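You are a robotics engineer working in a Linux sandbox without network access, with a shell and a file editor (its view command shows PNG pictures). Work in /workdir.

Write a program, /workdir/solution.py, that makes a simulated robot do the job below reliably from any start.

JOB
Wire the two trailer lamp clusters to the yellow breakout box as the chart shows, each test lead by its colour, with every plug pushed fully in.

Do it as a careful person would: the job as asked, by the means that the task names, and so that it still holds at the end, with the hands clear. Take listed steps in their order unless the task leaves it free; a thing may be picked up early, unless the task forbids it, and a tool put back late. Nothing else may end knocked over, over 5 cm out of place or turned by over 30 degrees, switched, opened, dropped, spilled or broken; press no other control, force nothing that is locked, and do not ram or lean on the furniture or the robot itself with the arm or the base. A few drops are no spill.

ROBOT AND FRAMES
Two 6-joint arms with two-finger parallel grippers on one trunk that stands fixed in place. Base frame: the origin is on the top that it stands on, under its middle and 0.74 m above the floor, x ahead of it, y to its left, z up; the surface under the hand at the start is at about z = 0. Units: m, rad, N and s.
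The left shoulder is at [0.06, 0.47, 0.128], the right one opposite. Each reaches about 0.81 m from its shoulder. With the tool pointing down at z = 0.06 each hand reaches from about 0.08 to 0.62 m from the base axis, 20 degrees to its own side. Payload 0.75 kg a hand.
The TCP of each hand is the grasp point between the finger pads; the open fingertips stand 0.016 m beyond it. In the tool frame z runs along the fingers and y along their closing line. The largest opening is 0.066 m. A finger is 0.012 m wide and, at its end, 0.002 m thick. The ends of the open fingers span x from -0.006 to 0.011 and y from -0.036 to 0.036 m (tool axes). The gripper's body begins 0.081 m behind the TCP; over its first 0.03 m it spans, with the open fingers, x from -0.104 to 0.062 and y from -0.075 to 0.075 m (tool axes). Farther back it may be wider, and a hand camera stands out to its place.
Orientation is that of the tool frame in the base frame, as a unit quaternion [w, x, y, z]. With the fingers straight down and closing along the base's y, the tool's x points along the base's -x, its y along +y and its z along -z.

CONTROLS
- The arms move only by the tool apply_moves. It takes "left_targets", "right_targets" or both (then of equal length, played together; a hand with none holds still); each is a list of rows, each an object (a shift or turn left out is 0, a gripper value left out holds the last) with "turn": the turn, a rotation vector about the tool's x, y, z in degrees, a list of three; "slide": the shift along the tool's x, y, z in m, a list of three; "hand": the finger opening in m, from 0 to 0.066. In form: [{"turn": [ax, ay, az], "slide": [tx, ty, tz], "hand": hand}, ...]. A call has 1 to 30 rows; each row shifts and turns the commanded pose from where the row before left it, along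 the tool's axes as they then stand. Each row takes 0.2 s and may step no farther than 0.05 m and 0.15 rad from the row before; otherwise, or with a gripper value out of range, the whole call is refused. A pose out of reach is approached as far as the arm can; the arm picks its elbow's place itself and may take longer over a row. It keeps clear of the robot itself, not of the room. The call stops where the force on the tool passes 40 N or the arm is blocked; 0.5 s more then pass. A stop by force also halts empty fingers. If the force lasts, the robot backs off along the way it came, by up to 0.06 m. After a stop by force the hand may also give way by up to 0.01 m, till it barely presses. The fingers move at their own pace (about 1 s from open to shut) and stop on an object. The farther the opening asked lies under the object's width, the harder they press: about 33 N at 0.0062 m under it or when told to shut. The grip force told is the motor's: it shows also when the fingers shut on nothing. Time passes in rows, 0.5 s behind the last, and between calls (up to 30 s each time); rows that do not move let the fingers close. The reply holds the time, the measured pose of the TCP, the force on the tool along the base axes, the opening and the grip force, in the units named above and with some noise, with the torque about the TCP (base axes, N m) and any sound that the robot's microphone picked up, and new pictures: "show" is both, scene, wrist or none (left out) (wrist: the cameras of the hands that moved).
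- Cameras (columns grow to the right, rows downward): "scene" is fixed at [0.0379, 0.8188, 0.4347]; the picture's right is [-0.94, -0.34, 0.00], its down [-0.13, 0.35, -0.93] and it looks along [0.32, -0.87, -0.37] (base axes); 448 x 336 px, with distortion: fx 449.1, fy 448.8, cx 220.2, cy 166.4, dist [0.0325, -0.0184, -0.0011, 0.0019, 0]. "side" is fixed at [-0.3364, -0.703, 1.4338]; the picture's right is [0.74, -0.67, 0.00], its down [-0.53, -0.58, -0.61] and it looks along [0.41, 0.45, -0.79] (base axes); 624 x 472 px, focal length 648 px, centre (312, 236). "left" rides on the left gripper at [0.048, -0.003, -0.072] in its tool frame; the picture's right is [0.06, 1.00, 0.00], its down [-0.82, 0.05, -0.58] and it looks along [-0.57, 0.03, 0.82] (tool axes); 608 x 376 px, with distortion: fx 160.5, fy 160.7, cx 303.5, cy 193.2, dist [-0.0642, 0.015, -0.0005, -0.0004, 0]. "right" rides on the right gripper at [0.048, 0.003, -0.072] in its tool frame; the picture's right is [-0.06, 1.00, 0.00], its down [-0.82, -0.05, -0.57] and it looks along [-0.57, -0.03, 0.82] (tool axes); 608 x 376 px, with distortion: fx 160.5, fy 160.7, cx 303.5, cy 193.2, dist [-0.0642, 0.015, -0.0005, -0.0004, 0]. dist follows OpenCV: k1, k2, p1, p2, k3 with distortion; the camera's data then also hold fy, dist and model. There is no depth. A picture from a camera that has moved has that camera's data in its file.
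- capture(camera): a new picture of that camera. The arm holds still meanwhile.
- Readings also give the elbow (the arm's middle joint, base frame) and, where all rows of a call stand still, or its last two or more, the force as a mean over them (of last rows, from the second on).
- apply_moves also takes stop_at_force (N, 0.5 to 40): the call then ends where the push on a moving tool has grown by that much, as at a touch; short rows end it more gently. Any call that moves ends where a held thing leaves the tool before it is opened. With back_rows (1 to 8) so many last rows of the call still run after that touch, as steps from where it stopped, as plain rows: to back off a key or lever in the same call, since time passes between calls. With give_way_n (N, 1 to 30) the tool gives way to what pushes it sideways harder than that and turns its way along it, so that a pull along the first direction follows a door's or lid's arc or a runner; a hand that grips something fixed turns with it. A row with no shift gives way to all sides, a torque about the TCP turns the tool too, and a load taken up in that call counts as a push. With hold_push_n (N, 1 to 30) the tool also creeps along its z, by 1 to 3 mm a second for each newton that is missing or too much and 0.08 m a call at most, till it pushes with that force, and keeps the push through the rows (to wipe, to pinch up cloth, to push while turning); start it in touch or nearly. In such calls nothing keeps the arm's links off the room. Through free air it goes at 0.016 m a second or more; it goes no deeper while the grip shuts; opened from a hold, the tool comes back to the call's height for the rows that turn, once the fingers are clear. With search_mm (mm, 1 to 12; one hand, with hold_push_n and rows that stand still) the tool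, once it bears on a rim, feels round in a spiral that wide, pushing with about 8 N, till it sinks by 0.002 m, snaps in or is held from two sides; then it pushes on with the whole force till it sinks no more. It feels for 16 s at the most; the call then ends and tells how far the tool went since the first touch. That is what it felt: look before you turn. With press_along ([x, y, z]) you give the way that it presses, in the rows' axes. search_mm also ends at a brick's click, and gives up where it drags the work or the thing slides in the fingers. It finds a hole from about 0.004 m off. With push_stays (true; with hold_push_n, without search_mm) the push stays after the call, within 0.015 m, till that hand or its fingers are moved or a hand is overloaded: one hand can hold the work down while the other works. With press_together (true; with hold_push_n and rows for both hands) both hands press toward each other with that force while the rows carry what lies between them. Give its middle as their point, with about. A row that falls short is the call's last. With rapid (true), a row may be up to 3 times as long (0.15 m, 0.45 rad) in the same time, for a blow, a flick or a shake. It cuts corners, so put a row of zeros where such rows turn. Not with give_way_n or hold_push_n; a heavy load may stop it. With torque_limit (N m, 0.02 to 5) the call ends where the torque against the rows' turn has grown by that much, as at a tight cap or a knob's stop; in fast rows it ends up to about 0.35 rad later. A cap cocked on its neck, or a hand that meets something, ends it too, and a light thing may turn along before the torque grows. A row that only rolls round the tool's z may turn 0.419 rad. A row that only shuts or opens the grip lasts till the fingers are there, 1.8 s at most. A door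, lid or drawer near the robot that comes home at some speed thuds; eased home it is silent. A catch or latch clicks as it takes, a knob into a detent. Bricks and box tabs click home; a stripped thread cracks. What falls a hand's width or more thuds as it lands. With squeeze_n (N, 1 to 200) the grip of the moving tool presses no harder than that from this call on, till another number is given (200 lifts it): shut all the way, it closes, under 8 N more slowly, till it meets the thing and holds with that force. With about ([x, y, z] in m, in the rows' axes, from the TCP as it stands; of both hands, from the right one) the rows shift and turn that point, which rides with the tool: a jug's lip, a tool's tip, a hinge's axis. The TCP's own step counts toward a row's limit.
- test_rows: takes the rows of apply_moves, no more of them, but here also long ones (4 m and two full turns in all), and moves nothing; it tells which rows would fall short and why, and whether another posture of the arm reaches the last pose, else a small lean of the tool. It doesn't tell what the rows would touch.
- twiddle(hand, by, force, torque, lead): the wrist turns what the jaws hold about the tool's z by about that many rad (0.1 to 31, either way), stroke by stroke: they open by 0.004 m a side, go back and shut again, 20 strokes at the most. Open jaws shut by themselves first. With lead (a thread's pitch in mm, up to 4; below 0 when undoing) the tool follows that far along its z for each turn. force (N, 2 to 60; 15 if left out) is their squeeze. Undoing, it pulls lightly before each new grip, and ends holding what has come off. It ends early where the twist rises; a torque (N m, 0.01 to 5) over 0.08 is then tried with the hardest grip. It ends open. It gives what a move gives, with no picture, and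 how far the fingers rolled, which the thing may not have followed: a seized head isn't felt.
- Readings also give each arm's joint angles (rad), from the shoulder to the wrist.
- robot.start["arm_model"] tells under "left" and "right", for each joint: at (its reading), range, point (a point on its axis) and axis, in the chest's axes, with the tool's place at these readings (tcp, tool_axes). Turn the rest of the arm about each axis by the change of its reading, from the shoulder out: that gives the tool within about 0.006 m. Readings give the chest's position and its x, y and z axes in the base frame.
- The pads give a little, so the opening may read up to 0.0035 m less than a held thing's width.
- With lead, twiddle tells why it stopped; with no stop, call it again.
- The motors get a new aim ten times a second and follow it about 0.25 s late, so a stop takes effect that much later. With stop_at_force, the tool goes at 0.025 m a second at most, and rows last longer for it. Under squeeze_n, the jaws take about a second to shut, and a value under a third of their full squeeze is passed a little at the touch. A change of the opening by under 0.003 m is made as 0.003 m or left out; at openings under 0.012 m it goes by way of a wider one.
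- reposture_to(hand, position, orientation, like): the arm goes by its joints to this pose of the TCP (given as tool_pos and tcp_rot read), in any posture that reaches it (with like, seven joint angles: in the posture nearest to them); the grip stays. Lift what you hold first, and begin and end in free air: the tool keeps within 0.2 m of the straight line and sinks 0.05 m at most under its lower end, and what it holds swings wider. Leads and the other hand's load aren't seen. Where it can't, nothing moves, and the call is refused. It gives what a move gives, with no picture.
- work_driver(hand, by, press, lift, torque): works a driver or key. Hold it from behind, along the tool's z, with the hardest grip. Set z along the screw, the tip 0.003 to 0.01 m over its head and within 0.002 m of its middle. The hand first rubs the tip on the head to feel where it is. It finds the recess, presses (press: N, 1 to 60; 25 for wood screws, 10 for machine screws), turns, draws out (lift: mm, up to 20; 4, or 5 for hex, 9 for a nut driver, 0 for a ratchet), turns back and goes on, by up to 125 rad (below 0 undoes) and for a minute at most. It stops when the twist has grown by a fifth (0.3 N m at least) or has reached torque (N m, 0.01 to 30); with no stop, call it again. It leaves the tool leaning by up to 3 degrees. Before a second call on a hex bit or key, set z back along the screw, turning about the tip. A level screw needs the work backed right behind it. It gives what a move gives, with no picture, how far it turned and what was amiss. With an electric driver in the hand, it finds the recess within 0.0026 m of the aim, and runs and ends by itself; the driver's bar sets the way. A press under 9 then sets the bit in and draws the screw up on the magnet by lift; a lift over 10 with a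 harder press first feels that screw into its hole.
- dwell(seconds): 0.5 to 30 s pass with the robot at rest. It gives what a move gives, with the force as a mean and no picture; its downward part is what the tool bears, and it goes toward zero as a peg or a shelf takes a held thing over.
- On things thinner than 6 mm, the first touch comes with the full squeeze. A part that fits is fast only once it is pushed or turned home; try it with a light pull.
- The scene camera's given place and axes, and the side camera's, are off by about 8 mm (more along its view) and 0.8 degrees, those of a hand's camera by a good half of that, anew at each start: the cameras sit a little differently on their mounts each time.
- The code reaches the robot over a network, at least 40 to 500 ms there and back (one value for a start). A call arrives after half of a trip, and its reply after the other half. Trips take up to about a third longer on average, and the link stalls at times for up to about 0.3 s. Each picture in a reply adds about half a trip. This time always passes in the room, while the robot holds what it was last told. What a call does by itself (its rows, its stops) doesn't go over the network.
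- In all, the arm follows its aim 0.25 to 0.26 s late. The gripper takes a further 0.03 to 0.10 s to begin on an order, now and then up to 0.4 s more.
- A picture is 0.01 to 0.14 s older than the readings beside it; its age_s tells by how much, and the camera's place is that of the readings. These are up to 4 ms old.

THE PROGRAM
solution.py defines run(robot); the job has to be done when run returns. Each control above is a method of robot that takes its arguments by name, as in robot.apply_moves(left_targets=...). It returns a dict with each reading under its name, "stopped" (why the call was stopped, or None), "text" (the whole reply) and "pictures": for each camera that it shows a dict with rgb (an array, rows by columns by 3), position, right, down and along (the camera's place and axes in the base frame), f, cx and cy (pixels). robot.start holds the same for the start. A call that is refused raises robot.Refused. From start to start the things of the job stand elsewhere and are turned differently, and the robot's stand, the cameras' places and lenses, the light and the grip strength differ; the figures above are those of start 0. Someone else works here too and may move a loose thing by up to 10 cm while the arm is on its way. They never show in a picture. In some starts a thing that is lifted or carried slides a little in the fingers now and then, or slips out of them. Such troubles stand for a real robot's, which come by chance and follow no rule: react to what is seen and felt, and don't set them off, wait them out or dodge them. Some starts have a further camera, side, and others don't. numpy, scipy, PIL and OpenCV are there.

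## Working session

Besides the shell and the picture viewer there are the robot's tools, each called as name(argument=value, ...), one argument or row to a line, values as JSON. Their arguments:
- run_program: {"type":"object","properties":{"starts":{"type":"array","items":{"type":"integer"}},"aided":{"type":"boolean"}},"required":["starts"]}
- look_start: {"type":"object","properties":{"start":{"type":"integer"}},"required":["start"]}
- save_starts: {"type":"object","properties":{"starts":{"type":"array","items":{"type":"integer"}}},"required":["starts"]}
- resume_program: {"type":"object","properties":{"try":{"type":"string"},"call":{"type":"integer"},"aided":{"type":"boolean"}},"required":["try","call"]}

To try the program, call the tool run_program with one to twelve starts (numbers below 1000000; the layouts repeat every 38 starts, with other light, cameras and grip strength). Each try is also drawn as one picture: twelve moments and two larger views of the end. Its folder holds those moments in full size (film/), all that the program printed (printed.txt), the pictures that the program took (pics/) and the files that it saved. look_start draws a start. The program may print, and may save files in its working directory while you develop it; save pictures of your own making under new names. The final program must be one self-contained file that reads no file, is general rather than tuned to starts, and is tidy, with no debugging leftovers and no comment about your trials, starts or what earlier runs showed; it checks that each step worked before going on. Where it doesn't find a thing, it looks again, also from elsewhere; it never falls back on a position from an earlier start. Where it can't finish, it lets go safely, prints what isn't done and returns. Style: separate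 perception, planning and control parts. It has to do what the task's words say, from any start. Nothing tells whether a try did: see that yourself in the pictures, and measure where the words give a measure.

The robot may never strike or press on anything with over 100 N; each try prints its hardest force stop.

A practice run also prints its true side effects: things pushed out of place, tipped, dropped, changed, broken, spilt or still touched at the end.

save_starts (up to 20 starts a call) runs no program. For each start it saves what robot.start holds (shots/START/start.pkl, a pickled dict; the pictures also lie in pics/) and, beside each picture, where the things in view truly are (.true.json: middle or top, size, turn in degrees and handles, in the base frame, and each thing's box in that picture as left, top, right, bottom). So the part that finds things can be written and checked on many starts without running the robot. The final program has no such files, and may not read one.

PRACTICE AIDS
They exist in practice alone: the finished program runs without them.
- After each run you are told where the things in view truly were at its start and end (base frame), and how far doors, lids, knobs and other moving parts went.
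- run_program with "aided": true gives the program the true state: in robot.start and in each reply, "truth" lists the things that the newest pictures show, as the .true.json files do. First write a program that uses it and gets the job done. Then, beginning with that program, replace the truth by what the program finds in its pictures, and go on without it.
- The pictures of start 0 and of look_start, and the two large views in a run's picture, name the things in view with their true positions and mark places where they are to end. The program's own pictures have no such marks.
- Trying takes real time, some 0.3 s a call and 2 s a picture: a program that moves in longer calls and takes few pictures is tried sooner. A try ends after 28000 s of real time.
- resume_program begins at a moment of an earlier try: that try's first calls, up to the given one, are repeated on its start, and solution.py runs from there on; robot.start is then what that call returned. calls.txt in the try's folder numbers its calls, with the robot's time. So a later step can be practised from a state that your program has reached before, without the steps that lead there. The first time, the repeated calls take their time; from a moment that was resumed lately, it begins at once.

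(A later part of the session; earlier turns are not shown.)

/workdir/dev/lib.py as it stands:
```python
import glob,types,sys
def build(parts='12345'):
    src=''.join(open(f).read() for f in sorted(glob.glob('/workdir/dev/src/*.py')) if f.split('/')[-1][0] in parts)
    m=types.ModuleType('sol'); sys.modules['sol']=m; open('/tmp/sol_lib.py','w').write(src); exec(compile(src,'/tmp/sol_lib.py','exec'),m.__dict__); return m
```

```bash
cd /workdir/dev; cat src/6_plan.py
```

```text
# ======================================================================================
# Planning: grips, and which plug goes where next
# ======================================================================================

NARROW_OPEN = 24 * MM
CORD_LENGTH = 0.38
HEEL_HEIGHT = 3 * MM
HOVER = 60 * MM

# How far the pin of a dangling lead hangs below the TCP, and the heights at which it is clear of the bench and just lies on it.
HANGING = 0.46
ALOFT, PAID_OUT = HANGING + 0.07, HANGING - 0.12

# The two rolls about its pin, toward the arm's own side, between which a plug is wriggled in; the first is the approach's.
WRIGGLES = np.array([(0, 24), (0, -24), (10, 32), (18, 38)]) * DEG

# Beyond these leans at a socket, the gripper would come too near the lamps' lenses or the bench.
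SEATING_TILTS = (22 * DEG, 50 * DEG)


def gripper_points(opening):
    """Points on the outside of the fingers, their rail and the bracket above it (tool frame)."""
    fingers = [(16, 0, 10, 2.5), (-3, -7, 14, 11.5), (-22, -14, 18, 20.5), (-40, -21, 22, 29.5), (-60, -28, 28, 35.5)]
    body = [(-66, -26, 26, 75), (-95, -26, 26, 75), (-81, -42, 62, 22), (-95, -104, -70, 24), (-130, -104, -70, 24)]
    sections = [(z, x0, x1, half + opening / MM / 2) for z, x0, x1, half in fingers] + body
    return np.array([(x, y, z) for z, x0, x1, half in sections
                     for x in np.linspace(x0, x1, 3) for y in np.linspace(-half, half, 5)]) * MM


@dataclass(frozen=True)
class Grip:
    """How the fingers take a plug by its sides: leaning forward, turned from its axis, and how far behind its middle."""

    tilt: float
    twist: float
    back: float

    def on(self, plug_frame):
        """The tool's pose for a plug that lies so."""
        rotation = tilted(self.tilt, self.twist)
        heel = turn([0, 0, self.twist]) @ [-5 * MM, 0, HEEL_HEIGHT - HALF_WIDTH] - [self.back, 0, 0.05 * self.back]
        return plug_frame @ pose(rotation, heel - rotation @ FINGER_HEEL)

    @property
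    def opening(self):
        return NARROW_OPEN + 20 * MM * abs(np.sin(self.twist))

    @property
    def shut(self):
        """The grip once the closing fingers have turned the plug in line with them."""
        return replace(self, twist=np.pi * round(self.twist / np.pi))


def list_grips(tilts, twists, backs):
    return [Grip(tilt * DEG, twist * DEG, back * MM) for back, twist, tilt in product(backs, twists, tilts)]


SEATING_GRIPS = list_grips((30, 38), (0, 20, -20, 40, -40), (0,))
SHIFTING_GRIPS = list_grips((30, 15, 45, 0), (0, 20, -20, 40, -40, 180, 150, -150), (0, 18))


def backed(tool, distance):
    """A tool pose drawn back along its fingers."""
    return moved(tool, -distance * tool[:3, 2])


def aloft(arm, place, height=ALOFT, tilt=90, yaws=(-15, -30, -45)):
    """A pose over a place that the arm reaches, with the fingers at a tilt and at one of these yaws (degrees); or None."""
    goals = (pose(tilted(tilt * DEG, yaw * DEG * arm.side), [*place, height]) for yaw in yaws)
    return next((goal for goal in goals if arm.model.reaches(goal, 2 * LEAST_SLACK)), None)


def way_aloft(arm, front):
    """Poses that take a plug up from the bench, forward and pin first, so that a cord across its lead slides off behind it.

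    Lifted level and backward, the plug would hook that cord."""
    x, y = arm.tool[:2, 3]
    ahead = min(x + 0.07, front - 0.06)
    stages = (((x + 2 * ahead) / 3, 0.11, 55), (ahead, 0.18, 80), (ahead, 0.27, 90))
    goals = [aloft(arm, [place, y], height, tilt, (0, -20, -40)) for place, height, tilt in stages] + [aloft(arm, [x, y])]
    return [backed(arm.tool, 0.04)] + [goal for goal in goals if goal is not None]


def over_landing(arm, spot):
    """The pose from which the plug that dangles from an arm's lead comes down on a spot, or None."""
    return aloft(arm, apply(spot, PIN_TIP + [10 * MM, 0, 0])[:2])


def rolled(plug_frame, roll):
    """A plug's pose rolled about its pin; a positive roll leans the hand to the left."""
    return plug_frame @ pose(turn([-roll, 0, 0]))


def clearance(points, boxes):
    """The least distance of any of the points from any of the boxes (frame, low, high)."""
    gaps = [1.0]
    for frame, low, high in boxes:
        local = apply(inverse(frame), points)
        gaps.append(np.linalg.norm(np.maximum(0, np.maximum(low - local, local - high)), axis=-1).min())
    return min(gaps)


def cord_path(first, second):
    """Roughly where a lead's cord lies between its plugs' poses, seen from above."""
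    ends = [apply(frame, [-25 * MM, 0, 0])[:2] for frame in (first, second)]
    t = np.linspace(0, 1, 60)[:, None]
    for handle in np.arange(0.02, 0.3, 0.01):
        path = (ends[0] * (1 - t) ** 3 + 3 * (ends[0] - handle * first[:2, 0]) * (1 - t) ** 2 * t
                + 3 * (ends[1] - handle * second[:2, 0]) * (1 - t) * t ** 2 + ends[1] * t ** 3)
        if np.linalg.norm(np.diff(path, axis=0), axis=1).sum() > CORD_LENGTH - 0.02:
            break
    return path


def in_shadow(seat, place):
    """Whether a plug at this place on the bench would lie beneath one that is seated so."""
    x, y, _ = apply(inverse(seat), [*place, 0])
    return x > -50 * MM and abs(y) < 22 * MM


@dataclass
class Step:
    """Pick a plug up with an arm and seat it in a socket, wriggling between rolls, or lay it at a spot on its way there.

    The mate is the pose of the lead's other plug. If the lead is to be lifted clear first, it is where that plug is to land."""

    plug: Plug
    socket: tuple
    mate: np.ndarray
    arm: object = None
    grip: Grip = None
    rolls: np.ndarray = None
    spot: np.ndarray = None
    lift_clear: bool = False
    cost: float = 0.0


class Scene:
    """What is known of the units, the seated plugs and the loose ones, and of the steps that failed."""

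    def __init__(self, shoulders):
        self.units, self.shoulders = make_units(), np.array(shoulders)[:, :2]
        self.seated, self.topmost = set(), None
        self.plugs, self.benches, self.failures = [], [], []

    @property
    def front(self):
        """The x of the nearest unit's face."""
        return min(unit.frame[0, 3] for unit in self.units.values())

    def seat(self, socket):
        return self.units[socket[0]].seat(socket[1])

    def open_sockets(self, colour):
        return [socket for socket in CHART[colour] if socket not in self.seated]

    def may_be_buried(self, colour):
        """Whether a lead is still loose and may lie under others."""
        return colour != self.topmost and len(self.open_sockets(colour)) == 2

    def obstacles(self, margin=0.0, without=None):
        """Boxes (frame, low, high) round the units and the seated plugs."""
        boxes = [(unit.frame, unit.low, unit.high) for name, unit in self.units.items() if name != without]
        boxes += [(self.seat(socket), np.array([-25, -7, -7]) * MM, np.array([13, 7, 7]) * MM) for socket in self.seated]
        return [(frame, low - margin, high + margin) for frame, low, high in boxes]

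    def failed_grips(self, plug):
        """The grips of the steps that failed with this plug where it lies now."""
        return [step.grip for step in self.failures
                if step.plug.colour == plug.colour and np.linalg.norm(step.plug.place - plug.place) < 33 * MM]

    def trust(self, plug):
        """A plug's score, lowered where it was tried in vain, and by the arms' feet and beyond the lamps, where other things stand."""
        aside = not self.units["right"].frame[1, 3] - 0.135 < plug.place[1] < self.units["left"].frame[1, 3] + 0.2
        aside |= np.linalg.norm(self.shoulders - plug.place, axis=1).min() < 0.14
        return plug.score - 0.2 * aside - min(0.03 * len(self.failed_grips(plug)), 0.2) * (plug.score < 0.7)

    def take_in(self, found):
        """Keeps the likeliest of the plugs found, as many of each colour as are still loose."""
        self.plugs = []
        for colour in CHART:
            likely = [plug for plug in distinct([p for p in found if p.colour == colour]) if self.trust(plug) > 0.47]
            self.plugs += sorted(likely, key=self.trust, reverse=True)[:len(self.open_sockets(colour))]

    def busy_share(self, points, colour):
        """The share of the points (rows of them) at which the nearest view shows neither bench nor this colour."""
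        middle = points.reshape(-1, 3).mean(0)
        codes = np.full(points.shape[:-1], UNSEEN)
        for bench in sorted(self.benches, key=lambda b: np.linalg.norm(b.eye[:2] - middle[:2])):
            codes = np.where(codes == UNSEEN, bench.codes_at(points), codes)
            if np.all(codes != UNSEEN):
                break
        return np.mean(np.where(codes == UNSEEN, 0.1, (codes != BENCH) & (codes != CODE[colour])))

    def clutter(self, plug):
        """How much of the room that the fingers need at a plug is taken by other leads."""
        return self.busy_share(apply(plug.frame, patch(range(-18, 15), range(-14, 15), 6)), plug.colour)


class Planner:
    def __init__(self, scene, arms):
        self.scene, self.arms = scene, arms

    def nearest_arms(self, frame):
        return sorted(self.arms, key=lambda arm: np.linalg.norm(arm.model.shoulder - frame[:3, 3]))

    def can_grip(self, arm, plug_frame, grip, slack=LEAST_SLACK):
        tool, outline = grip.on(plug_frame), gripper_points(grip.opening)
        if abs(wrap(heading(plug_frame) + grip.twist)) > 105 * DEG:
            return False
        points = np.vstack([apply(backed(tool, back), outline) for back in (0, 0.02, 0.04, HOVER)])
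        if clearance(points, self.scene.obstacles()) < 3 * MM:
            return False
        return arm.model.reaches(tool, slack) and arm.model.reaches(backed(tool, HOVER), slack)

    def can_wriggle(self, arm, socket, grip, rolls):
        outline, others = gripper_points(2 * HALF_WIDTH), self.scene.obstacles(without=socket[0])
        tools = [grip.shut.on(rolled(self.scene.seat(socket), roll)) for roll in rolls]
        return all(arm.model.reaches(tool, 22 * MM) and clearance(apply(tool, outline), others) > 2 * MM for tool in tools)

    def rolls_for(self, arm, socket, grip):
        """The rolls between which an arm can wriggle a plug into a socket, or None."""
        return next((rolls for rolls in WRIGGLES * arm.side if self.can_wriggle(arm, socket, grip, rolls)), None)

    def pitch_left(self, step, pitch):
        """How much of a plug's pitch in the fingers is left at its socket, once they lean against it as far as they can."""
        for tilt in np.clip(step.grip.tilt - pitch * np.array([1, 0.7, 0.4]), *SEATING_TILTS):
            if self.can_wriggle(step.arm, step.socket, replace(step.grip, tilt=tilt), step.rolls):
                return pitch + tilt - step.grip.tilt
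        return pitch

    def untried(self, grips, plug):
        """The grips, with those that failed on this plug put last."""
        return sorted(grips, key=self.scene.failed_grips(plug).count)

    @staticmethod
    def strain(goal, mate):
        """The cost of dragging a lead's other plug along."""
        return 0.0 if mate is None else 25 * max(0.0, np.linalg.norm((goal - mate)[:2, 3]) - 0.27)

    def hindrance(self, wired, loose):
        """The cost of wiring one lead before another, whose plugs its cord would then lie over or enclose."""
        path = cord_path(*(self.scene.seat(socket) for socket in CHART[wired]))
        costs = []
        for plug in (plug for plug in self.scene.plugs if plug.colour == loose):
            crossed = np.clip(2 - np.linalg.norm(path - plug.place, axis=1).min() / 0.018, 0, 1)
            enclosed = cv2.pointPolygonTest(path.astype(np.float32), tuple(plug.place), False) > 0
            costs.append(max(crossed, 0.5 * enclosed))
        return 3 * min(costs, default=0) + 0.5 * sum(costs)

    def head_starts(self):
        """For each lead that is not begun, the cost of taking it next rather than following the best order."""
        colours = [colour for colour in CHART if len(self.scene.open_sockets(colour)) == 2]
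        hindrances = {pair: self.hindrance(*pair) for pair in permutations(colours, 2)}
        totals = {order: sum(hindrances[pair] for pair in combinations(order, 2)) for order in permutations(colours)}
        return {colour: min(total for order, total in totals.items() if order[0] == colour) - min(totals.values()) for colour in colours}

    def seating(self, task):
        """The step that seats a plug at once, if one arm reaches both it and the socket."""
        plug, seat = task.plug, self.scene.seat(task.socket)
        for grip, arm in product(self.untried(SEATING_GRIPS, plug), self.nearest_arms(seat)):
            rolls = self.rolls_for(arm, task.socket, grip) if self.can_grip(arm, plug.frame, grip) else None
            if rolls is not None:
                buried = sum(in_shadow(seat, other.place) for other in self.scene.plugs if other is not plug)
                cost = self.strain(seat, task.mate) + 6 * buried + abs(grip.twist) + abs(rolls[0])
                return replace(task, arm=arm, grip=grip, rolls=rolls, cost=cost)
        return None

    def spots(self, step, yaw, near):
        """Places (cost, pose) to lay a plug, best first: free of other leads, and with their y close to near."""
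        front, middle = self.scene.front, self.scene.units["box"].frame[1, 3]
        zone = np.vstack([patch(range(-44, 33, 2), range(-20, 21, 2), z) for z in (0, 18)])
        spots = []
        for x, y in product(front - np.arange(0.085, 0.25, 0.015), middle + np.arange(-0.32, 0.33, 0.01)):
            spot = flat(x, y, yaw, HALF_WIDTH)
            cost = 25 * self.scene.busy_share(apply(spot, zone), step.plug.colour) + 5 * abs(x - front + 0.11) + 5 * abs(y - near)
            if step.mate is not None:
                cost += 2 * self.strain(spot, step.mate) + 3 * np.clip(2 - abs(y - step.mate[1, 3]) / 0.045, 0, 1)
            spots.append((cost, spot))
        return sorted(spots, key=lambda spot: spot[0])

    def seaters(self, socket):
        """The arms and grips with which a plug that lies straight can be seated in a socket."""
        return [(arm, grip) for arm in self.arms for grip in SEATING_GRIPS[:2] if self.rolls_for(arm, socket, grip) is not None]

    @staticmethod
    def handy(spot, seaters):
        """Whether a plug can be seated from a spot, even if its cord turns it somewhat."""
        turned = [spot @ flat(0, 0, change) for change in (-30 * DEG, 30 * DEG)]
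        return any(all(arm.model.reaches(grip.on(frame)) for frame in turned) for arm, grip in seaters)

    def free_spot(self, step, near):
        """The cost and pose of the best handy spot at which a step's arm can lay its plug, or None."""
        seaters = self.seaters(step.socket)
        yaw = np.sign(heading(step.plug.frame)) * 80 * DEG if step.grip.shut.twist else 0.0
        for cost, spot in self.spots(step, yaw, near):
            elsewhere = np.linalg.norm(spot[:2, 3] - step.plug.place) > 0.03 or step.lift_clear
            if elsewhere and self.can_grip(step.arm, spot, step.grip.shut, 25 * MM) and self.handy(spot, seaters):
                return cost, spot
        return None

    def with_landing(self, step):
        """The step, such that it first lifts the lead clear and lands the other plug on the best free spot."""
        socket = next(socket for socket in CHART[step.plug.colour] if socket != step.socket)
        tail = Step(step.plug, socket, self.scene.seat(step.socket) if step.spot is None else step.spot)
        seaters, best = self.seaters(socket), replace(step, cost=np.inf)
        for cost, spot in self.spots(tail, 0.0, self.scene.seat(socket)[1, 3]):
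            if step.cost + cost >= best.cost:
                break
            if over_landing(step.arm, spot) is not None:
                cost += step.cost + 1.5 * (not self.handy(spot, seaters))
                best = min(best, replace(step, mate=spot, lift_clear=True, cost=cost), key=lambda step: step.cost)
        return best

    def shifting(self, task):
        """The step that lays a plug on a free spot on its way to its socket."""
        grips = product(self.untried(SHIFTING_GRIPS, task.plug), self.nearest_arms(task.plug.frame))
        grip, arm = next(((grip, arm) for grip, arm in grips if self.can_grip(arm, task.plug.frame, grip)), (None, None))
        step = replace(task, arm=arm, grip=grip)
        found = grip and self.free_spot(step, self.scene.seat(task.socket)[1, 3])
        return found and replace(step, spot=found[1], cost=3 + found[0])

    def steps_for(self, colour):
        """The possible next steps with a lead. A plug is shifted if it can't be seated from where it lies, or if that has failed twice."""
        scene = self.scene
        plugs = [plug for plug in scene.plugs if plug.colour == colour]
        ends = [scene.seat(socket) for socket in CHART[colour] if socket in scene.seated]
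        stubborn = min((len(scene.failed_grips(plug)) for plug in plugs), default=0) % 4 >= 2
        for plan in (self.shifting, self.seating) if stubborn else (self.seating, self.shifting):
            steps = []
            for plug, socket in product(plugs, scene.open_sockets(colour)):
                mates = [] if scene.may_be_buried(colour) else ends + [other.frame for other in plugs if other is not plug]
                step = plan(Step(plug, socket, next(iter(mates), None)))
                if step:
                    step.cost += 20 * scene.clutter(plug) + 2 * len(scene.failed_grips(plug))
                    steps.append(step)
            if steps:
                break
        return steps

    def next_step(self):
        """The cheapest step. A lead that is begun is finished first, before other cords come to lie on it."""
        steps, head_starts = [], self.head_starts()
        for colour in CHART:
            for step in self.steps_for(colour):
                step.cost += head_starts[colour] if self.scene.may_be_buried(colour) else -20
                steps.append(step)
        best = min(steps, key=lambda step: step.cost, default=None)
        if best and self.scene.may_be_buried(best.plug.colour):
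            rivals = [step for step in steps if step.plug.colour == best.plug.colour and step.cost < best.cost + 2]
            best = min(map(self.with_landing, rivals), key=lambda step: step.cost)
        return best

    def clear_grip(self, step, bench):
        """A step's grip or, if another cord is in the fingers' way as seen from just over the plug, one on the cord behind it."""
        plug = step.plug

        def cost(grip):
            tool = grip.on(plug.frame)
            level = flat(*apply(tool, FINGER_HEEL)[:2], heading(plug.frame) + grip.twist)
            footprint = apply(level, patch(range(-3, 14), range(-12, 13), 0))
            shaft = np.vstack([footprint + z * MM * tool[:3, 2] / tool[2, 2] for z in range(3, 31, 3)])
            return bench.foreign_share(shaft, plug.colour) + 0.05 * (grip.back > step.grip.back) + 0.6 * grip.back

        grips = [replace(step.grip, back=back * MM) for back in (18, 26, 32)]
        grips = [step.grip] + [grip for grip in grips if self.can_grip(step.arm, plug.frame, grip, 0.8 * LEAST_SLACK)]
        note("shaft", [cost(grip) for grip in grips])
        return min(grips, key=cost)
```

```bash
cd /workdir/dev; cat b30.py; cat an.py; cat nn.sh; ls /workdir/runs 2>/dev/null | tail -30 || ls /workdir
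```

```text
from b2 import *
import glob
# per push: true tip error (y, z) at the aim, believed aim error, believed depth at the end
rows=[]; AIMS=np.array([(0,-0.3),(0,-1.8),(-1.8,-0.3),(1.8,-0.3),(0,1.6)] if int(sys.argv[1])>38 else [(0,-0.8),(0,-2.3),(-1.8,-0.8),(1.8,-0.8),(0,1.2)])*MM
for name in sorted(os.path.basename(p) for a in sys.argv[1:] for p in glob.glob(f'/workdir/runs/{a}*')):
    try: R=Run(name)
    except Exception: continue
    seats={}
    for n,t,w in R.notes('push'):
        st=R.step(n)
        if w[-1]=='SNAP':
            f=heldtruth(R,n+1,st[1],st[2])
            if f is not None: seats[st[3]]=f[:3,3]
    k=0
    for n,t,w in R.N:
        if w[0]=='STEP': k=0; st=w
        if w[0]=='hold': hold=w[2]
        if w[0]=='aim': na,aim=n,w
        if w[0]=='push':
            f=heldtruth(R,na,st[1],st[2]); off=AIMS[min(k,4)]/MM; k+=1
            if f is None or st[3] not in seats: continue
            U=R.scene(na).units[st[3][0]].frame; ax=f[:3,0]*np.sign(f[:3,0]@U[:3,0])
            e=(f[:3,3]+0.027*ax-(seats[st[3]]+0.013*U[:3,0]))@U[:3,:3]/MM
            if f[:3,0]@U[:3,0]<0.9: continue
            b=aim[2]@U[:3,:3]+[0,*off]
            rows.append((st[6][0],*hold[:2],hold[2] if len(hold)>2 else 0,*(e-b),*e[1:],float(w[-2]),w[-1]=='SNAP',int(name.split('start')[1]),n,aim[1]))
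r=np.array(rows); np.set_printoptions(precision=1)
for tilt in (30,38):
    s=r[abs(r[:,0]-tilt)<1]; print(tilt,len(s),'snap %.2f'%s[:,10].mean(),'err xyz',*[np.percentile(s[:,c],[5,25,50,75,95]) for c in(4,5,6)],'corr',np.corrcoef(s[:,4],s[:,6])[0,1].round(2),np.polyfit(s[:,4],s[:,6],1).round(2).tolist())
    print('  hold',np.median(s[:,1:4],0),s[:,1:4].std(0),'snap depth',np.percentile(s[s[:,10]>0,9],[5,25,50,75,95]), 'z err vs hold z',np.polyfit(s[:,2],s[:,6],1).round(2).tolist(),'x err vs hold x',np.polyfit(s[:,1],s[:,4],1).round(2).tolist())
for q in r[r[:,10]==0]: print('%d:%d t%d hold'%(q[11],q[12],q[0]),q[1:4],'err',q[4:7],'true yz',q[7:9],'depth',q[9])
from common import *
import lib,types,sys
S=lib.build('1234567'); from sol import *
np.set_printoptions(precision=1,suppress=True,linewidth=200)
class Run:
    def __init__(s,name):
        s.L,s.N=pickle.load(open(f'/workdir/runs/{name}/log2.pkl','rb')); s.st=s.L[0]['reply']; s.A={h:Arm(s.st,h) for h in('left','right')}
    def arm(s,n,h):
        a=s.A[h]; e=s.L[n]; a.update(e['reply']); a.mount,a.model.errors=e['cal'][h]; a.command=e['cmd'][h]; return a
    def view(s,n,h): return View(s.arm(n,h),cv2.imdecode(s.L[n]['pics'][h],1))
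    def rgb(s,n,h): return cv2.imdecode(s.L[n]['pics'][h],1)[::-1,::-1].copy()
    def scene(s,n):
        sc=Scene([a.model.shoulder for a in s.A.values()]); sc.seated=s.L[n]['seated']
        for k,u in sc.units.items(): u.frame=s.L[n]['units'][k]
        return sc
    def truth(s,n,name): return [t for t in s.L[n]['reply'].get('truth',[]) if t['name']==name]
    def step(s,n): return [x[2] for x in s.N if x[0]<=n and x[2][0]=='STEP'][-1]
    def notes(s,k): return [x for x in s.N if x[2][0]==k]
def rv(A,B): return Rotation.from_matrix(A[:3,:3]@B[:3,:3].T).as_rotvec()/DEG
def tag(im,t): cv2.putText(im,str(t),(5,18),0,0.6,(255,0,255),2); return im
def show(R,items,cols=2,box=None,z=1):
    o=[]
    for n,h in items:
        im=R.rgb(n,h)
        if box: im=im[box[1]:box[3],box[0]:box[2]]
        o.append(tag(cv2.resize(im,None,fx=z,fy=z,interpolation=cv2.INTER_CUBIC),f'{n}{h[0]}'))
    save('a',grid(o,cols))
#!/bin/bash
# compact notes: nn.sh RUN [from] [to] [keys]
awk -v a=${2:-0} -v b=${3:-99999} '$1>=a && $1<=b' ../runs/$1/notes.txt | grep -E "${4:-STEP|MISHAP|STOPPED|HEARD|aside|refind|EMPTY|MISS}" | sed -E 's/ t[0-9]+ / /; s/push .* ([-0-9.]+) (MISS|SNAP)/push \1 \2/' | cut -c1-${5:-130}
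037_start18
037_start19
037_start22
037_start23
037_start24
037_start29
037_start3
038_start16
038_start18
038_start23
038_start24
038_start29
038_start30
038_start31
038_start35
038_start36
038_start37
039_start13
039_start16
039_start3
039_start31
039_start35
039_start36
039_start40
039_start45
039_start48
039_start52
039_start58
039_start64
040_start52
```

```bash
cd /workdir/dev; cat src/4_plugs.py
```

```text
# ======================================================================================
# Perception: the leads
# ======================================================================================

# Each colour from brightly lit to shaded, as log(R/G), log(B/G) and log(G) relative to the bench's own colour.
PALETTE = {
    "bench": [(-0.13, 0.1, 0.25), (0, 0, 0), (0.06, -0.07, -0.45), (0.12, -0.05, -1.2)],
    "black": [(-0.12, 0.2, -0.55), (-0.13, 0.25, -1.4), (0.1, 0.15, -1.9), (0.15, 0.1, -2.8)],
    "blue": [(-0.32, 0.45, -0.6), (-0.5, 0.55, -0.05), (-0.75, 0.85, -0.3), (-0.72, 1.05, -1.3), (-0.5, 0.95, -1.9), (-0.3, 0.7, -2.3)],
    "green": [(-0.45, -0.25, -0.25), (-0.7, -0.15, 0.2), (-1.2, -0.5, -0.1), (-1.15, -0.8, -0.8), (-0.6, -0.5, -1.9)],
    "yellow": [(-0.15, -0.4, 0.35), (-0.1, -0.9, 0.25), (0.1, -1.5, -0.05), (0.22, -1.65, -0.7), (0.25, -1.2, -1.4)],
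    "brown": [(0.2, -0.07, -0.3), (0.42, -0.33, -0.65), (0.6, -0.62, -1.2), (0.72, -0.65, -1.9), (0.7, -0.3, -2.3)],
    "red": [(0.55, 0.18, -0.4), (1.0, 0.15, -0.95), (1.5, -0.2, -1.7), (1.8, 0, -2.4)],
}
CODE = {name: index + 1 for index, name in enumerate(PALETTE)}
UNSEEN, BENCH = 0, CODE["bench"]

# The part of the bench on which leads are looked for.
WORK_LOW, WORK_HIGH = np.array([0.06, -0.46]), np.array([0.56, 0.58])


def nearest_colours(relative):
    """The code of the palette's nearest colour for each pixel of a picture divided by the bench's colour."""
    weights = np.float32([10, 10, 3.3])
    shades = [(CODE[name], shade) for name, line in PALETTE.items()
              for a, b in zip(line, line[1:]) for shade in np.linspace(a, b, 5)]
    codes, shades = np.uint8([code for code, _ in shades]), np.float32([shade for _, shade in shades]) * weights
    red, green, blue = np.moveaxis(np.log(relative), -1, 0)
    features = np.stack([red - green, blue - green, green], -1) * weights
    offsets = (shades * shades).sum(1) / 2
    return np.array([codes[np.argmax(row @ shades.T - offsets, 1)] for row in features])


def colour_codes(image, visible, bench_colour):
    """Colour codes of a picture, judged against the bench next to each pixel so that sheen and shadows cancel."""
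    image, bench_colour = cv2.GaussianBlur(image, (0, 0), 0.5) + 8, np.float32(bench_colour) + 8
    bare = (nearest_colours(image / bench_colour) == BENCH) * visible
    bare = cv2.erode(bare, np.ones((3, 3))).astype(np.float32)
    weight = cv2.GaussianBlur(bare, (0, 0), 9)[..., None] + 0.02
    relative = image * weight / (cv2.GaussianBlur(image * bare[..., None], (0, 0), 9) + 0.02 * bench_colour)
    codes = nearest_colours(relative)
    codes[(codes == BENCH) & (relative[..., 1] < 0.5) | (relative.max(-1) < 0.15)] = CODE["black"]
    # Rims of coloured things blur into hues of their own, and the shade beside them is dark.
    for rim, causes in (("black", ("blue", "green", "yellow", "red", "brown")), ("yellow", ("green",)), ("brown", ("yellow", "red"))):
        cause = cv2.dilate(np.isin(codes, [CODE[name] for name in causes]).astype(np.uint8), np.ones((3, 3)))
        codes[(codes == CODE[rim]) & (cause > 0)] = BENCH
    return codes


@dataclass
class Plug:
    colour: str
    frame: np.ndarray
    score: float

    @property
    def place(self):
        return self.frame[:2, 3]


def plug_parts():
    """Points whose convex hulls are a plug's body, its strain relief and the first bit of its cord."""
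    angles = np.arange(8) * np.pi / 4

    def ring(x, radius):
        return np.c_[np.full(8, x), radius * np.cos(angles), radius * np.sin(angles)]

    half = np.array([HALF_BODY, HALF_WIDTH, HALF_WIDTH])
    body = np.vstack([corners(-size, size) for size in half - (1 - np.eye(3)) * MM])
    return body, np.vstack([ring(-13, 3.3), ring(-25, 2.3)]) * MM, np.vstack([ring(-25, 1.6), ring(-34, 1.6)]) * MM


PLUG_PARTS = plug_parts()


class BenchView:
    """What a view shows of the bench and the leads on it, as colour codes."""

    def __init__(self, view, obstacles):
        self.view, self.eye = view, view.camera[:3, 3]
        visible = view.clear.copy()
        for box in obstacles:
            view.hide(visible, *box)
        points = self.grid(WORK_LOW, WORK_HIGH, MM)
        self.pixels = view.project(points)
        self.sharp = np.linalg.norm(points - self.eye, axis=-1) < min(0.4, 3.2 * self.eye[2])
        self.sharp &= sample(visible, self.pixels, cv2.INTER_NEAREST) > 0
        bare = sample(view.image, self.pixels[::4, ::4])[self.sharp[::4, ::4]]
        self.bench_colour = np.median(bare if len(bare) else view.image.reshape(-1, 3), 0)
        self.all_codes = colour_codes(view.image, visible, self.bench_colour)
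        self.codes = self.all_codes * visible
        self.plan = sample(self.codes, self.pixels, cv2.INTER_NEAREST) * self.sharp

    @staticmethod
    def grid(low, high, step):
        """Points at the height of a lying plug's axis; rows run along y and columns along x."""
        x, y = np.meshgrid(*(a + step * np.arange(round((b - a) / step) + 1) for a, b in zip(low, high)))
        return np.stack([x, y, np.full_like(x, HALF_WIDTH)], -1)

    def codes_at(self, points):
        pixels = self.view.project(points)
        return sample(self.codes, pixels.reshape(-1, pixels.shape[-2], 2), cv2.INTER_NEAREST).reshape(pixels.shape[:-1])

    def outline_template(self, frame, step, radius):
        """+1 where the camera sees a plug that lies so, -1 in a band round it; drawn in the plan's plane."""
        size = 2 * round(radius / step) + 1
        shape = np.zeros((size, size), np.uint8)
        for part in PLUG_PARTS:
            rays = apply(frame, part) - self.eye
            spots = self.eye[:2] + rays[:, :2] * (HALF_WIDTH - self.eye[2]) / rays[:, 2:]
            fill_hull(shape, (spots - frame[:2, 3]) / step + size // 2, 1)
        band = cv2.dilate(shape, cv2.getStructuringElement(cv2.MORPH_ELLIPSE, (2 * round(3 * MM / step) + 1,) * 2))
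        template = 2 * shape.astype(np.float32) - band
        return template / np.abs(template).sum()

    def match(self, colour, place, headings, step, reach):
        """The plug that best explains the picture within reach of a place, at one of these headings."""
        radius, reach = 44 * MM, round(reach / step) * step
        codes = self.codes_at(self.grid(place - radius - reach, place + radius + reach, step))
        evidence = np.select([codes == CODE[colour], codes == BENCH, codes == UNSEEN], [1, -1, 0], -0.45).astype(np.float32)
        best = None
        for angle in headings:
            template = self.outline_template(flat(*place, angle, HALF_WIDTH), step, radius)
            _, score, _, spot = cv2.minMaxLoc(cv2.matchTemplate(evidence, template, cv2.TM_CCORR))
            if best is None or score > best.score:
                best = Plug(colour, flat(*(place - reach + step * np.array(spot)), wrap(angle), HALF_WIDTH), score)
        return best

    def refine(self, plug):
        for spread, step, reach in ((12 * DEG, MM, 5 * MM), (3 * DEG, 0.5 * MM, 2 * MM)):
            plug = self.match(plug.colour, plug.place, heading(plug.frame) + np.linspace(-spread, spread, 7), step, reach)
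        return plug

    def settle(self, plug):
        """The better fit of a plug and of the one that lies the other way round."""
        reversed_plug = replace(plug, frame=plug.frame @ flat(-3 * MM, 0, np.pi))
        return max(self.refine(plug), self.refine(reversed_plug), key=lambda p: p.score)

    def plugs(self, colour, near=None, least=0.5):
        """The plugs of a colour that lie on the bench (within 0.06 m of near, if given), best match first."""
        solid = cv2.GaussianBlur((self.plan == CODE[colour]).astype(np.float32), (0, 0), 5)
        found = []
        for _ in range(12):
            _, density, _, spot = cv2.minMaxLoc(solid)
            if density < 0.5:
                break
            cv2.circle(solid, spot, 16, 0, -1)
            place = WORK_LOW + np.array(spot) * MM
            if near is not None and np.linalg.norm(place - near) > 0.06:
                continue
            plug = self.match(colour, place, np.arange(0, 360, 15) * DEG, MM, 12 * MM)
            if plug.score > least - 0.15:
                found.append(self.settle(plug))
        return distinct([plug for plug in found if plug.score > least])

    def find_again(self, plug):
        """A plug that was seen before, as it lies now, or None."""
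        unmoved = self.refine(self.match(plug.colour, plug.place, [heading(plug.frame)], MM, 6 * MM))
        found = self.plugs(plug.colour, plug.place)
        if unmoved.score > 0.36:
            found = distinct(found + [replace(unmoved, score=unmoved.score + 0.12)])
        return min(found, key=lambda p: np.linalg.norm(p.place - plug.place), default=None)

    def foreign_share(self, points, colour):
        """The share of the points (rows of them) that may lie on a lead of another colour."""
        foreign = ~np.isin(self.codes, (UNSEEN, BENCH, CODE[colour]))
        foreign = cv2.morphologyEx(foreign.astype(np.uint8), cv2.MORPH_OPEN, np.ones((2, 2)))
        return sample(foreign, self.view.project(points), cv2.INTER_NEAREST).mean()


def distinct(plugs):
    """The best of each group of plugs that stand for the same one, best first."""
    kept = []
    for plug in sorted(plugs, key=lambda p: -p.score):
        gaps = [abs(apply(inverse(other.frame), plug.frame[:3, 3])[:2]) for other in kept if other.colour == plug.colour]
        if not any(np.all(gap < [28 * MM, 11 * MM]) for gap in gaps):
            kept.append(plug)
    return kept


# Distances outward of an edge of a held plug at which it is looked for.
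EDGE_STEPS = np.arange(-11, 11.01, 0.1) * MM


def find_outline(profile, own):
    """The index at which a profile of colours passes from the plug to what lies behind it, or None."""
    share = np.convolve(own, np.ones(25) / 25)
    drop = share[:len(own)] - share[24:]
    index = 25 + np.argmax(drop[25:-25])
    if drop[index] < 0.5:
        return None
    for _ in range(2):
        window = profile[max(index - 18, 0):index + 19]
        inside, outside = window[:6].mean(0), window[-6:].mean(0)
        share = np.clip((window - outside) @ (inside - outside) / (np.sum((inside - outside) ** 2) + 1), 0, 1)
        index = min(max(index - 18, 0) + round(share.sum() - 0.5), len(own) - 1)
    return index


def find_highlight(profile, own):
    """The index at which a profile of colours crosses a bright line on the plug, or None."""
    light = np.log(profile.mean(1) + 8)
    over_top, over_rear = light[12:-12] - light[24:], light[12:-12] - light[:-24]
    ridge = np.minimum(over_top + 0.3 * over_rear, 4 * over_rear + 0.05) * (np.convolve(own, np.ones(25) / 25, "valid") > 0.6)
    return 12 + ridge.argmax() if ridge.max() > 0.08 else None


# The front top, rear top and rear bottom edges of a plug, all in mm: where each lies, the sets of strips
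# across it that are tried (clear of the pin and the cord), what it looks like, and how exactly it is found.
PLUG_EDGES = (((12.6, 0, 6.1), [(-4, -3, 3, 4)], find_outline, 0.15),
              ((-12.6, 0, 5.7), [range(-4, 5)], find_highlight, 0.2),
              ((-12.6, 0, -6.1), [(-5.2, -4.6, 4.6, 5.2), (-5.2, -4.6), (4.6, 5.2)], find_outline, 0.4))


def edge_shift(view, mask, held, corner, strip_sets, find):
    """How far outward of where its assumed pose in the tool puts it an edge of a held plug is seen.

    Returns the outward direction in the tool's frame and the distance, or None."""
    edge = apply(held, corner)
    ray = (edge - view.arm.mount[:3, 3]) * [1, 0, 1]
    outward = np.sign(corner[2]) * np.cross(ray, held[:3, 1]) / np.linalg.norm(ray)
    for strips in strip_sets:
        points = edge + EDGE_STEPS[:, None] * outward + np.array(strips)[:, None, None] * MM * held[:3, 1]
        pixels = view.lens.project(apply(inverse(view.arm.mount), points))
        index = find(sample(view.image, pixels).mean(0), sample(mask, pixels, cv2.INTER_NEAREST).mean(0))
        if index is not None:
            return outward, EDGE_STEPS[index]
    return None


def slipped(held, ahead, above, pitch):
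    """A plug's pose, shifted along its own axes and with its pin turned up."""
    return held @ pose(turn([0, -pitch, 0]), [ahead, 0, above])


def measure_hold(view, colour, held):
    """How a held plug has slipped (ahead, above, pitch) from its assumed pose in the tool, or None if that isn't seen clearly."""
    shades = [CODE[colour], CODE["black"]] if colour == "brown" else [CODE[colour]]
    mask = np.isin(BenchView(view, []).all_codes, shades).astype(np.uint8)
    mask = cv2.morphologyEx(mask, cv2.MORPH_CLOSE, np.ones((7, 1)))
    slip = np.zeros(3)
    for _ in range(3):
        guess, missing = slipped(held, *slip), []
        rows, values = list(np.diag(1 / np.array([5 * MM, 2 * MM, 10 * DEG]))), [0.0, 0.0, 0.0]
        for corner, strip_sets, find, spread in PLUG_EDGES:
            seen = edge_shift(view, mask, guess, np.array(corner) * MM, strip_sets, find)
            missing.append(seen is None)
            if seen:
                swing = guess[:3, :3] @ [-corner[2] * MM, 0, corner[0] * MM]
                rows.append(seen[0] @ np.c_[held[:3, [0, 2]], swing] / (spread * MM))
                values.append(seen[1] / (spread * MM) + rows[-1] @ slip)
        slip = np.linalg.lstsq(rows, values, rcond=None)[0]
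    return None if any(missing[:2]) or np.linalg.norm(rows @ slip - values) > 4.2 else slip
```

```bash
cd /workdir/dev; python b30.py 039 040 2>&1 | tail -40; cat b2.py | head -30
```

```text
30 86 snap 0.90 err xyz [-0.9  0.2  1.1  1.9  3.2] [-0.8 -0.2  0.3  0.7  1.4] [-1.7 -0.7 -0.2  0.5  1.2] corr -0.52 [-0.36, 0.28]
  hold [-0.5 -0.3  1.8] [1.4 1.  1.9] snap depth [11.  12.2 12.9 13.5 15.2] z err vs hold z [0.16, -0.08] x err vs hold x [-0.29, 1.06]
38 19 snap 0.68 err xyz [-27.7 -25.6  -0.1   1.9   3. ] [-0.5 -0.1  0.6 18.7 19.5] [-2.1 -1.5 -0.6  0.1  0.8] corr 0.72 [0.05, -0.33]
  hold [ 2.4 -1.3  2.1] [1.9 1.8 1.7] snap depth [10.6 11.5 12.1 13.5 13.9] z err vs hold z [0.19, -0.48] x err vs hold x [-3.9, 1.72]
16:557 t29 hold [ 0.3 -2.1  0.5] err [-0.5  0.2  1.2] true yz [ 1. -2.] depth 0.7
3:481 t29 hold [-1.6 -0.6  2.1] err [ 0.9  1.2 -0.2] true yz [ 0.9 -0.5] depth 1.8
45:199 t29 hold [2.3 0.7 2. ] err [-1.1  1.  -0.7] true yz [ 2.  -0.9] depth 2.1
45:222 t29 hold [1.7 1.  1.9] err [-0.6  0.4 -0.3] true yz [ 0.5 -2.5] depth 2.4
45:381 t29 hold [1.9 0.8 1.4] err [-0.5 -0.3  0.9] true yz [-0.5  1. ] depth 1.9
45:404 t29 hold [1.9 0.6 1.4] err [ 0.  -0.1  1.2] true yz [-0.3 -1. ] depth 2.1
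45:847 t29 hold [1.8 0.5 0.7] err [-0.2  0.6  1. ] true yz [0.2 0. ] depth 1.5
48:305 t29 hold [-1.6 -0.1  1.9] err [-0.5  2.1  0.3] true yz [1.5 0.5] depth 0.0
58:503 t29 hold [-1.4 -0.3  2.7] err [1.2 0.7 1.1] true yz [0.  0.6] depth 0.7
52:202 t38 hold [ 3.8 -2.6  2.1] err [-27.3  19.1  -1.8] true yz [17.3 -2.9] depth -4.7
52:224 t38 hold [ 3.7 -2.6  2.1] err [-27.   18.7  -1.5] true yz [18.5 -3.5] depth -5.0
52:249 t38 hold [ 3.5 -2.6  2. ] err [-26.3  19.2  -2. ] true yz [15.4 -3.9] depth -4.1
52:274 t38 hold [ 3.2 -2.9  0.5] err [-25.7  18.8  -2. ] true yz [18.8 -2.9] depth -4.7
52:298 t38 hold [ 3.4 -3.1  0.5] err [-25.5  19.2  -1.2] true yz [18.6  0.1] depth 2.5
52:464 t38 hold [ 5.9 -3.5  1.7] err [-31.4  22.6  -2.6] true yz [19.7 -4.9] depth 44.3
from an import *
def tframe(t):
    # body frame from truth
    yaw=(t['yaw']+90)*DEG; p=(t['tilt']-90)*DEG
    Rm=turn([0,0,yaw])@turn([0,-p,0]); c=np.array(t['centre'])
    return pose(Rm,c-Rm[:,0]*MM)
def heldtruth(R,n,col,h):
    ts=R.truth(n,col+' plug')
    if not ts: return None
    tool=R.arm(n,h).tool
    t=min(ts,key=lambda t:np.linalg.norm(np.array(t['centre'])-tool[:3,3]))
    return tframe(t) if np.linalg.norm(np.array(t['centre'])-tool[:3,3])<0.04 else None
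if __name__=='__main__':
  for name in sys.argv[1:]:
    R=Run(name); seats={}
    for n,t,w in R.notes('push'):
        st=R.step(n)
        if w[-1]=='SNAP':
            f=heldtruth(R,n+2,st[1],st[2])
            if f is not None: seats[st[3]]=f
    aims=R.notes('aim'); pushes=R.notes('push')
    for (n,t,w) in aims:
        st=R.step(n); p=[x for x in pushes if x[0]>n]
        if st[3] not in seats or not p: continue
        seat=seats[st[3]]; mouth=seat@pose(place=[HALF_BODY,0,0]); s=''
        f0=heldtruth(R,n,st[1],st[2])
        if f0 is None: continue
        held=inverse(R.arm(n,st[2]).tool)@f0
        for k in range(n-1,n+5):
            f=heldtruth(R,k,st[1],st[2])
```

View /workdir/view/a.png

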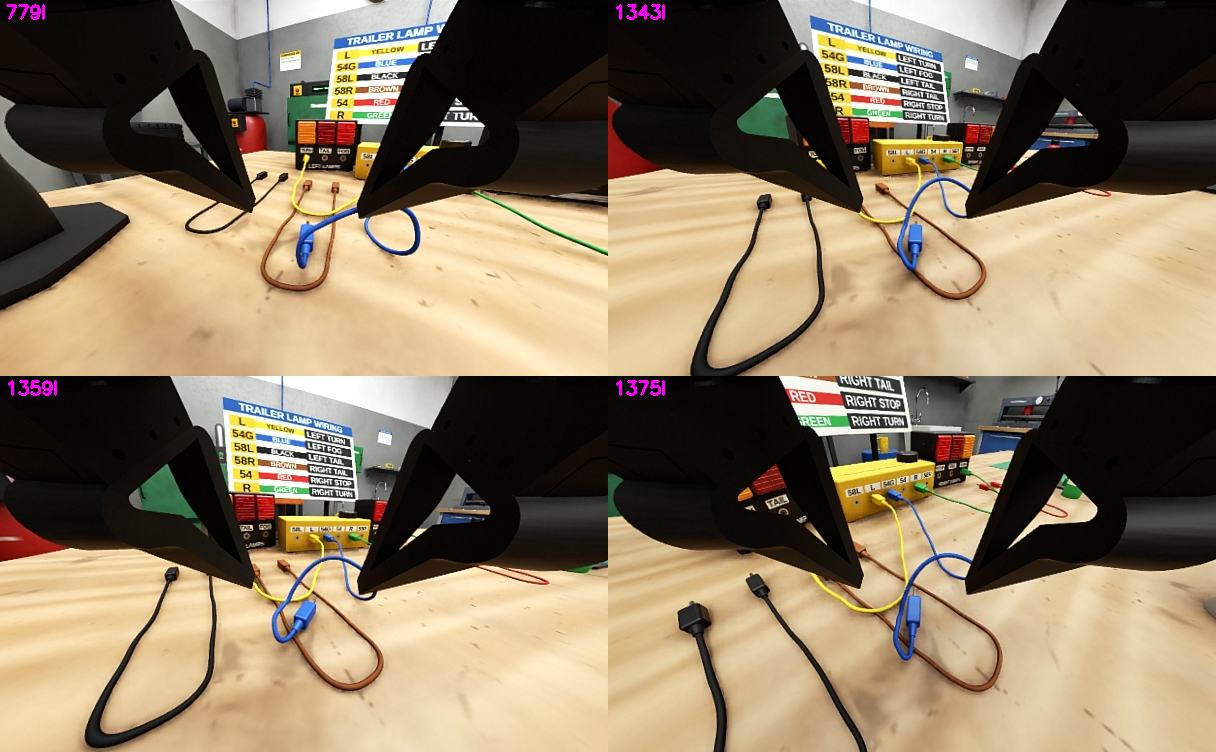

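```bash
cd /workdir/dev; ./nn.sh 040_start52 100 900 "STEP|hover|down|grip|hold|push|MISHAP" 150 | head -90
```

```text
100 down 0 (-0.77,-0.887,0.24)
102 grip 11.9
106 hold 11.9 (-0.732,-2.54,2.53)
135 push 10.8 SNAP
142 STEP blue left (left,FOG) (0.343,-0.0295) 1 (38,0,0) (0,-24) 0.0404 0 (0.334,0.124)
143 hover (0.956,(-6,-0.5),1)
150 down 0 (-0.174,-0.597,0.027)
152 grip 11.9
182 hold 11.9 (3.75,-2.64,2.07)
202 push -4.7 MISS
207 hold 11.9 (3.73,-2.64,2.09)
224 push -5.0 MISS
229 hold 11.9 (3.54,-2.56,2.02)
249 push -4.1 MISS
254 hold 11.9 (3.21,-2.9,0.505)
274 push -4.7 MISS
280 hold 11.9 (3.45,-3.08,0.526)
298 push 2.5 MISS
316 MISHAP the blue plug did not go into its socket
320 STEP blue left (box,54G) (0.223,0.281) 11 (30,0,0) (0,24) -20 0 False
321 hover (0.769,(-3,2),-7)
328 down 0 (0.372,-0.305,-0.227)
330 grip 0
334 MISHAP the grip on the blue plug is not clean
338 STEP blue left (box,54G) (0.334,0.112) -40 (30,0,0) (0,24) -20 0.00104 False
339 hover (0.985,(-1,1.5),1)
346 down 0 (-2.4,-0.0603,-0.635)
348 grip 11.9
352 hold 11.9 (2.42,-1.1,2.78)
381 push 12.0 SNAP
388 STEP blue left (left,FOG) (0.24,0.265) 84 (38,0,0) (0,-24) -19.2 0.0376 False
389 hover (0.841,(-1,-4),1)
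396 down 0 (-0.713,0.293,-0.344)
398 grip 11.9
405 hold 11.9 None
406 hold 11.9 (3.66,-0.194,-21.7)
421 MISHAP the blue plug is not held well
425 STEP blue left (left,FOG) (0.226,0.292) -4 (38,20,0) (0,-24) -17.7 0 False
426 hover (0.918,(-5.5,0.5),2)
433 down 0 (0.355,-0.118,0.86)
435 grip 11.6
444 hold 11.6 (5.92,-3.46,1.71)
464 push 44.3 MISS
514 hold 11.9 (-13.2,-3.12,-8.33)
515 hold 11.9 None
530 MISHAP the blue plug is not held well
534 STEP green right (right,TURN) (0.38,0.029) 7 (30,0,0) (-0,-24) 0.0695 0 (0.334,0.0438)
535 hover (1,(0.5,-0.5),2)
542 down 0 (-1.47,-0.271,-0.375)
544 grip 11.9
575 hold 11.9 (0.0934,-0.567,1.88)
599 push 12.0 SNAP
606 STEP green left (box,R) (0.355,0.023) 35 (30,0,0) (0,24) -20 0 False
607 hover (0.985,(-2,-2),0)
614 down 0 (0.0546,-0.209,0.382)
616 grip 11.9
620 hold 11.9 (1.8,-0.198,1.77)
639 push -0.1 MISS
645 hold 11.9 (1.77,-0.25,1.5)
668 push 12.8 SNAP
674 STEP blue left (left,FOG) (0.179,0.234) -46 (38,0,0) (10,32) -18.3 0.0784 False
675 hover (0.83,(-4.5,5.5),1)
682 down 32 (-0.0576,0.857,-1)
684 grip 0
688 MISHAP the grip on the blue plug is not clean
691 STEP blue left (left,FOG) (0.185,0.229) -49 (38,20,0) (10,32) -15.7 0.0899 False
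692 hover (0.882,(-6,4),3)
699 down 0 (0.486,0.00662,-0.573)
701 grip 11.6
712 hold 11.6 (6.6,-4.01,1.09)
729 push -0.7 MISS
735 hold 11.6 (4.43,-5.38,-7.59)
736 hold 11.6 (4.43,-5.38,-7.59)
752 MISHAP the blue plug is not held well
754 STEP blue left (left,FOG) (0.221,0.286) 37 (30,0,0) (to,(0.228,0.233)) -11.8 0 False
755 hover (0.844,(-4.5,-1.5),1)
762 down 0 (0.0528,-1.06,-0.37)
764 grip 11.9
778 STEP blue left (left,FOG) (0.221,0.228) 20 (38,0,0) (10,32) -19.8 0 False
779 hover (0.879,(-6.5,-1),-2)
786 down 0 (0.157,-1.62,1.93)
788 grip 0
792 MISHAP the grip on the blue plug is not clean
794 STEP blue left (left,FOG) (0.223,0.241) 15 (38,20,0) (10,32) -17.5 0.00104 False
795 hover (0.864,(-3.5,-1),3)
802 down 0 (-0.905,-0.746,-0.229)
804 grip 1.2
808 MISHAP the grip on the blue plug is not clean
810 STEP blue left (left,FOG) (0.249,0.24) 27 (30,0,0) (to,(0.243,0.293)) -11.7 0.0188 False
811 hover (0.83,(-2,-3.5),0)
```

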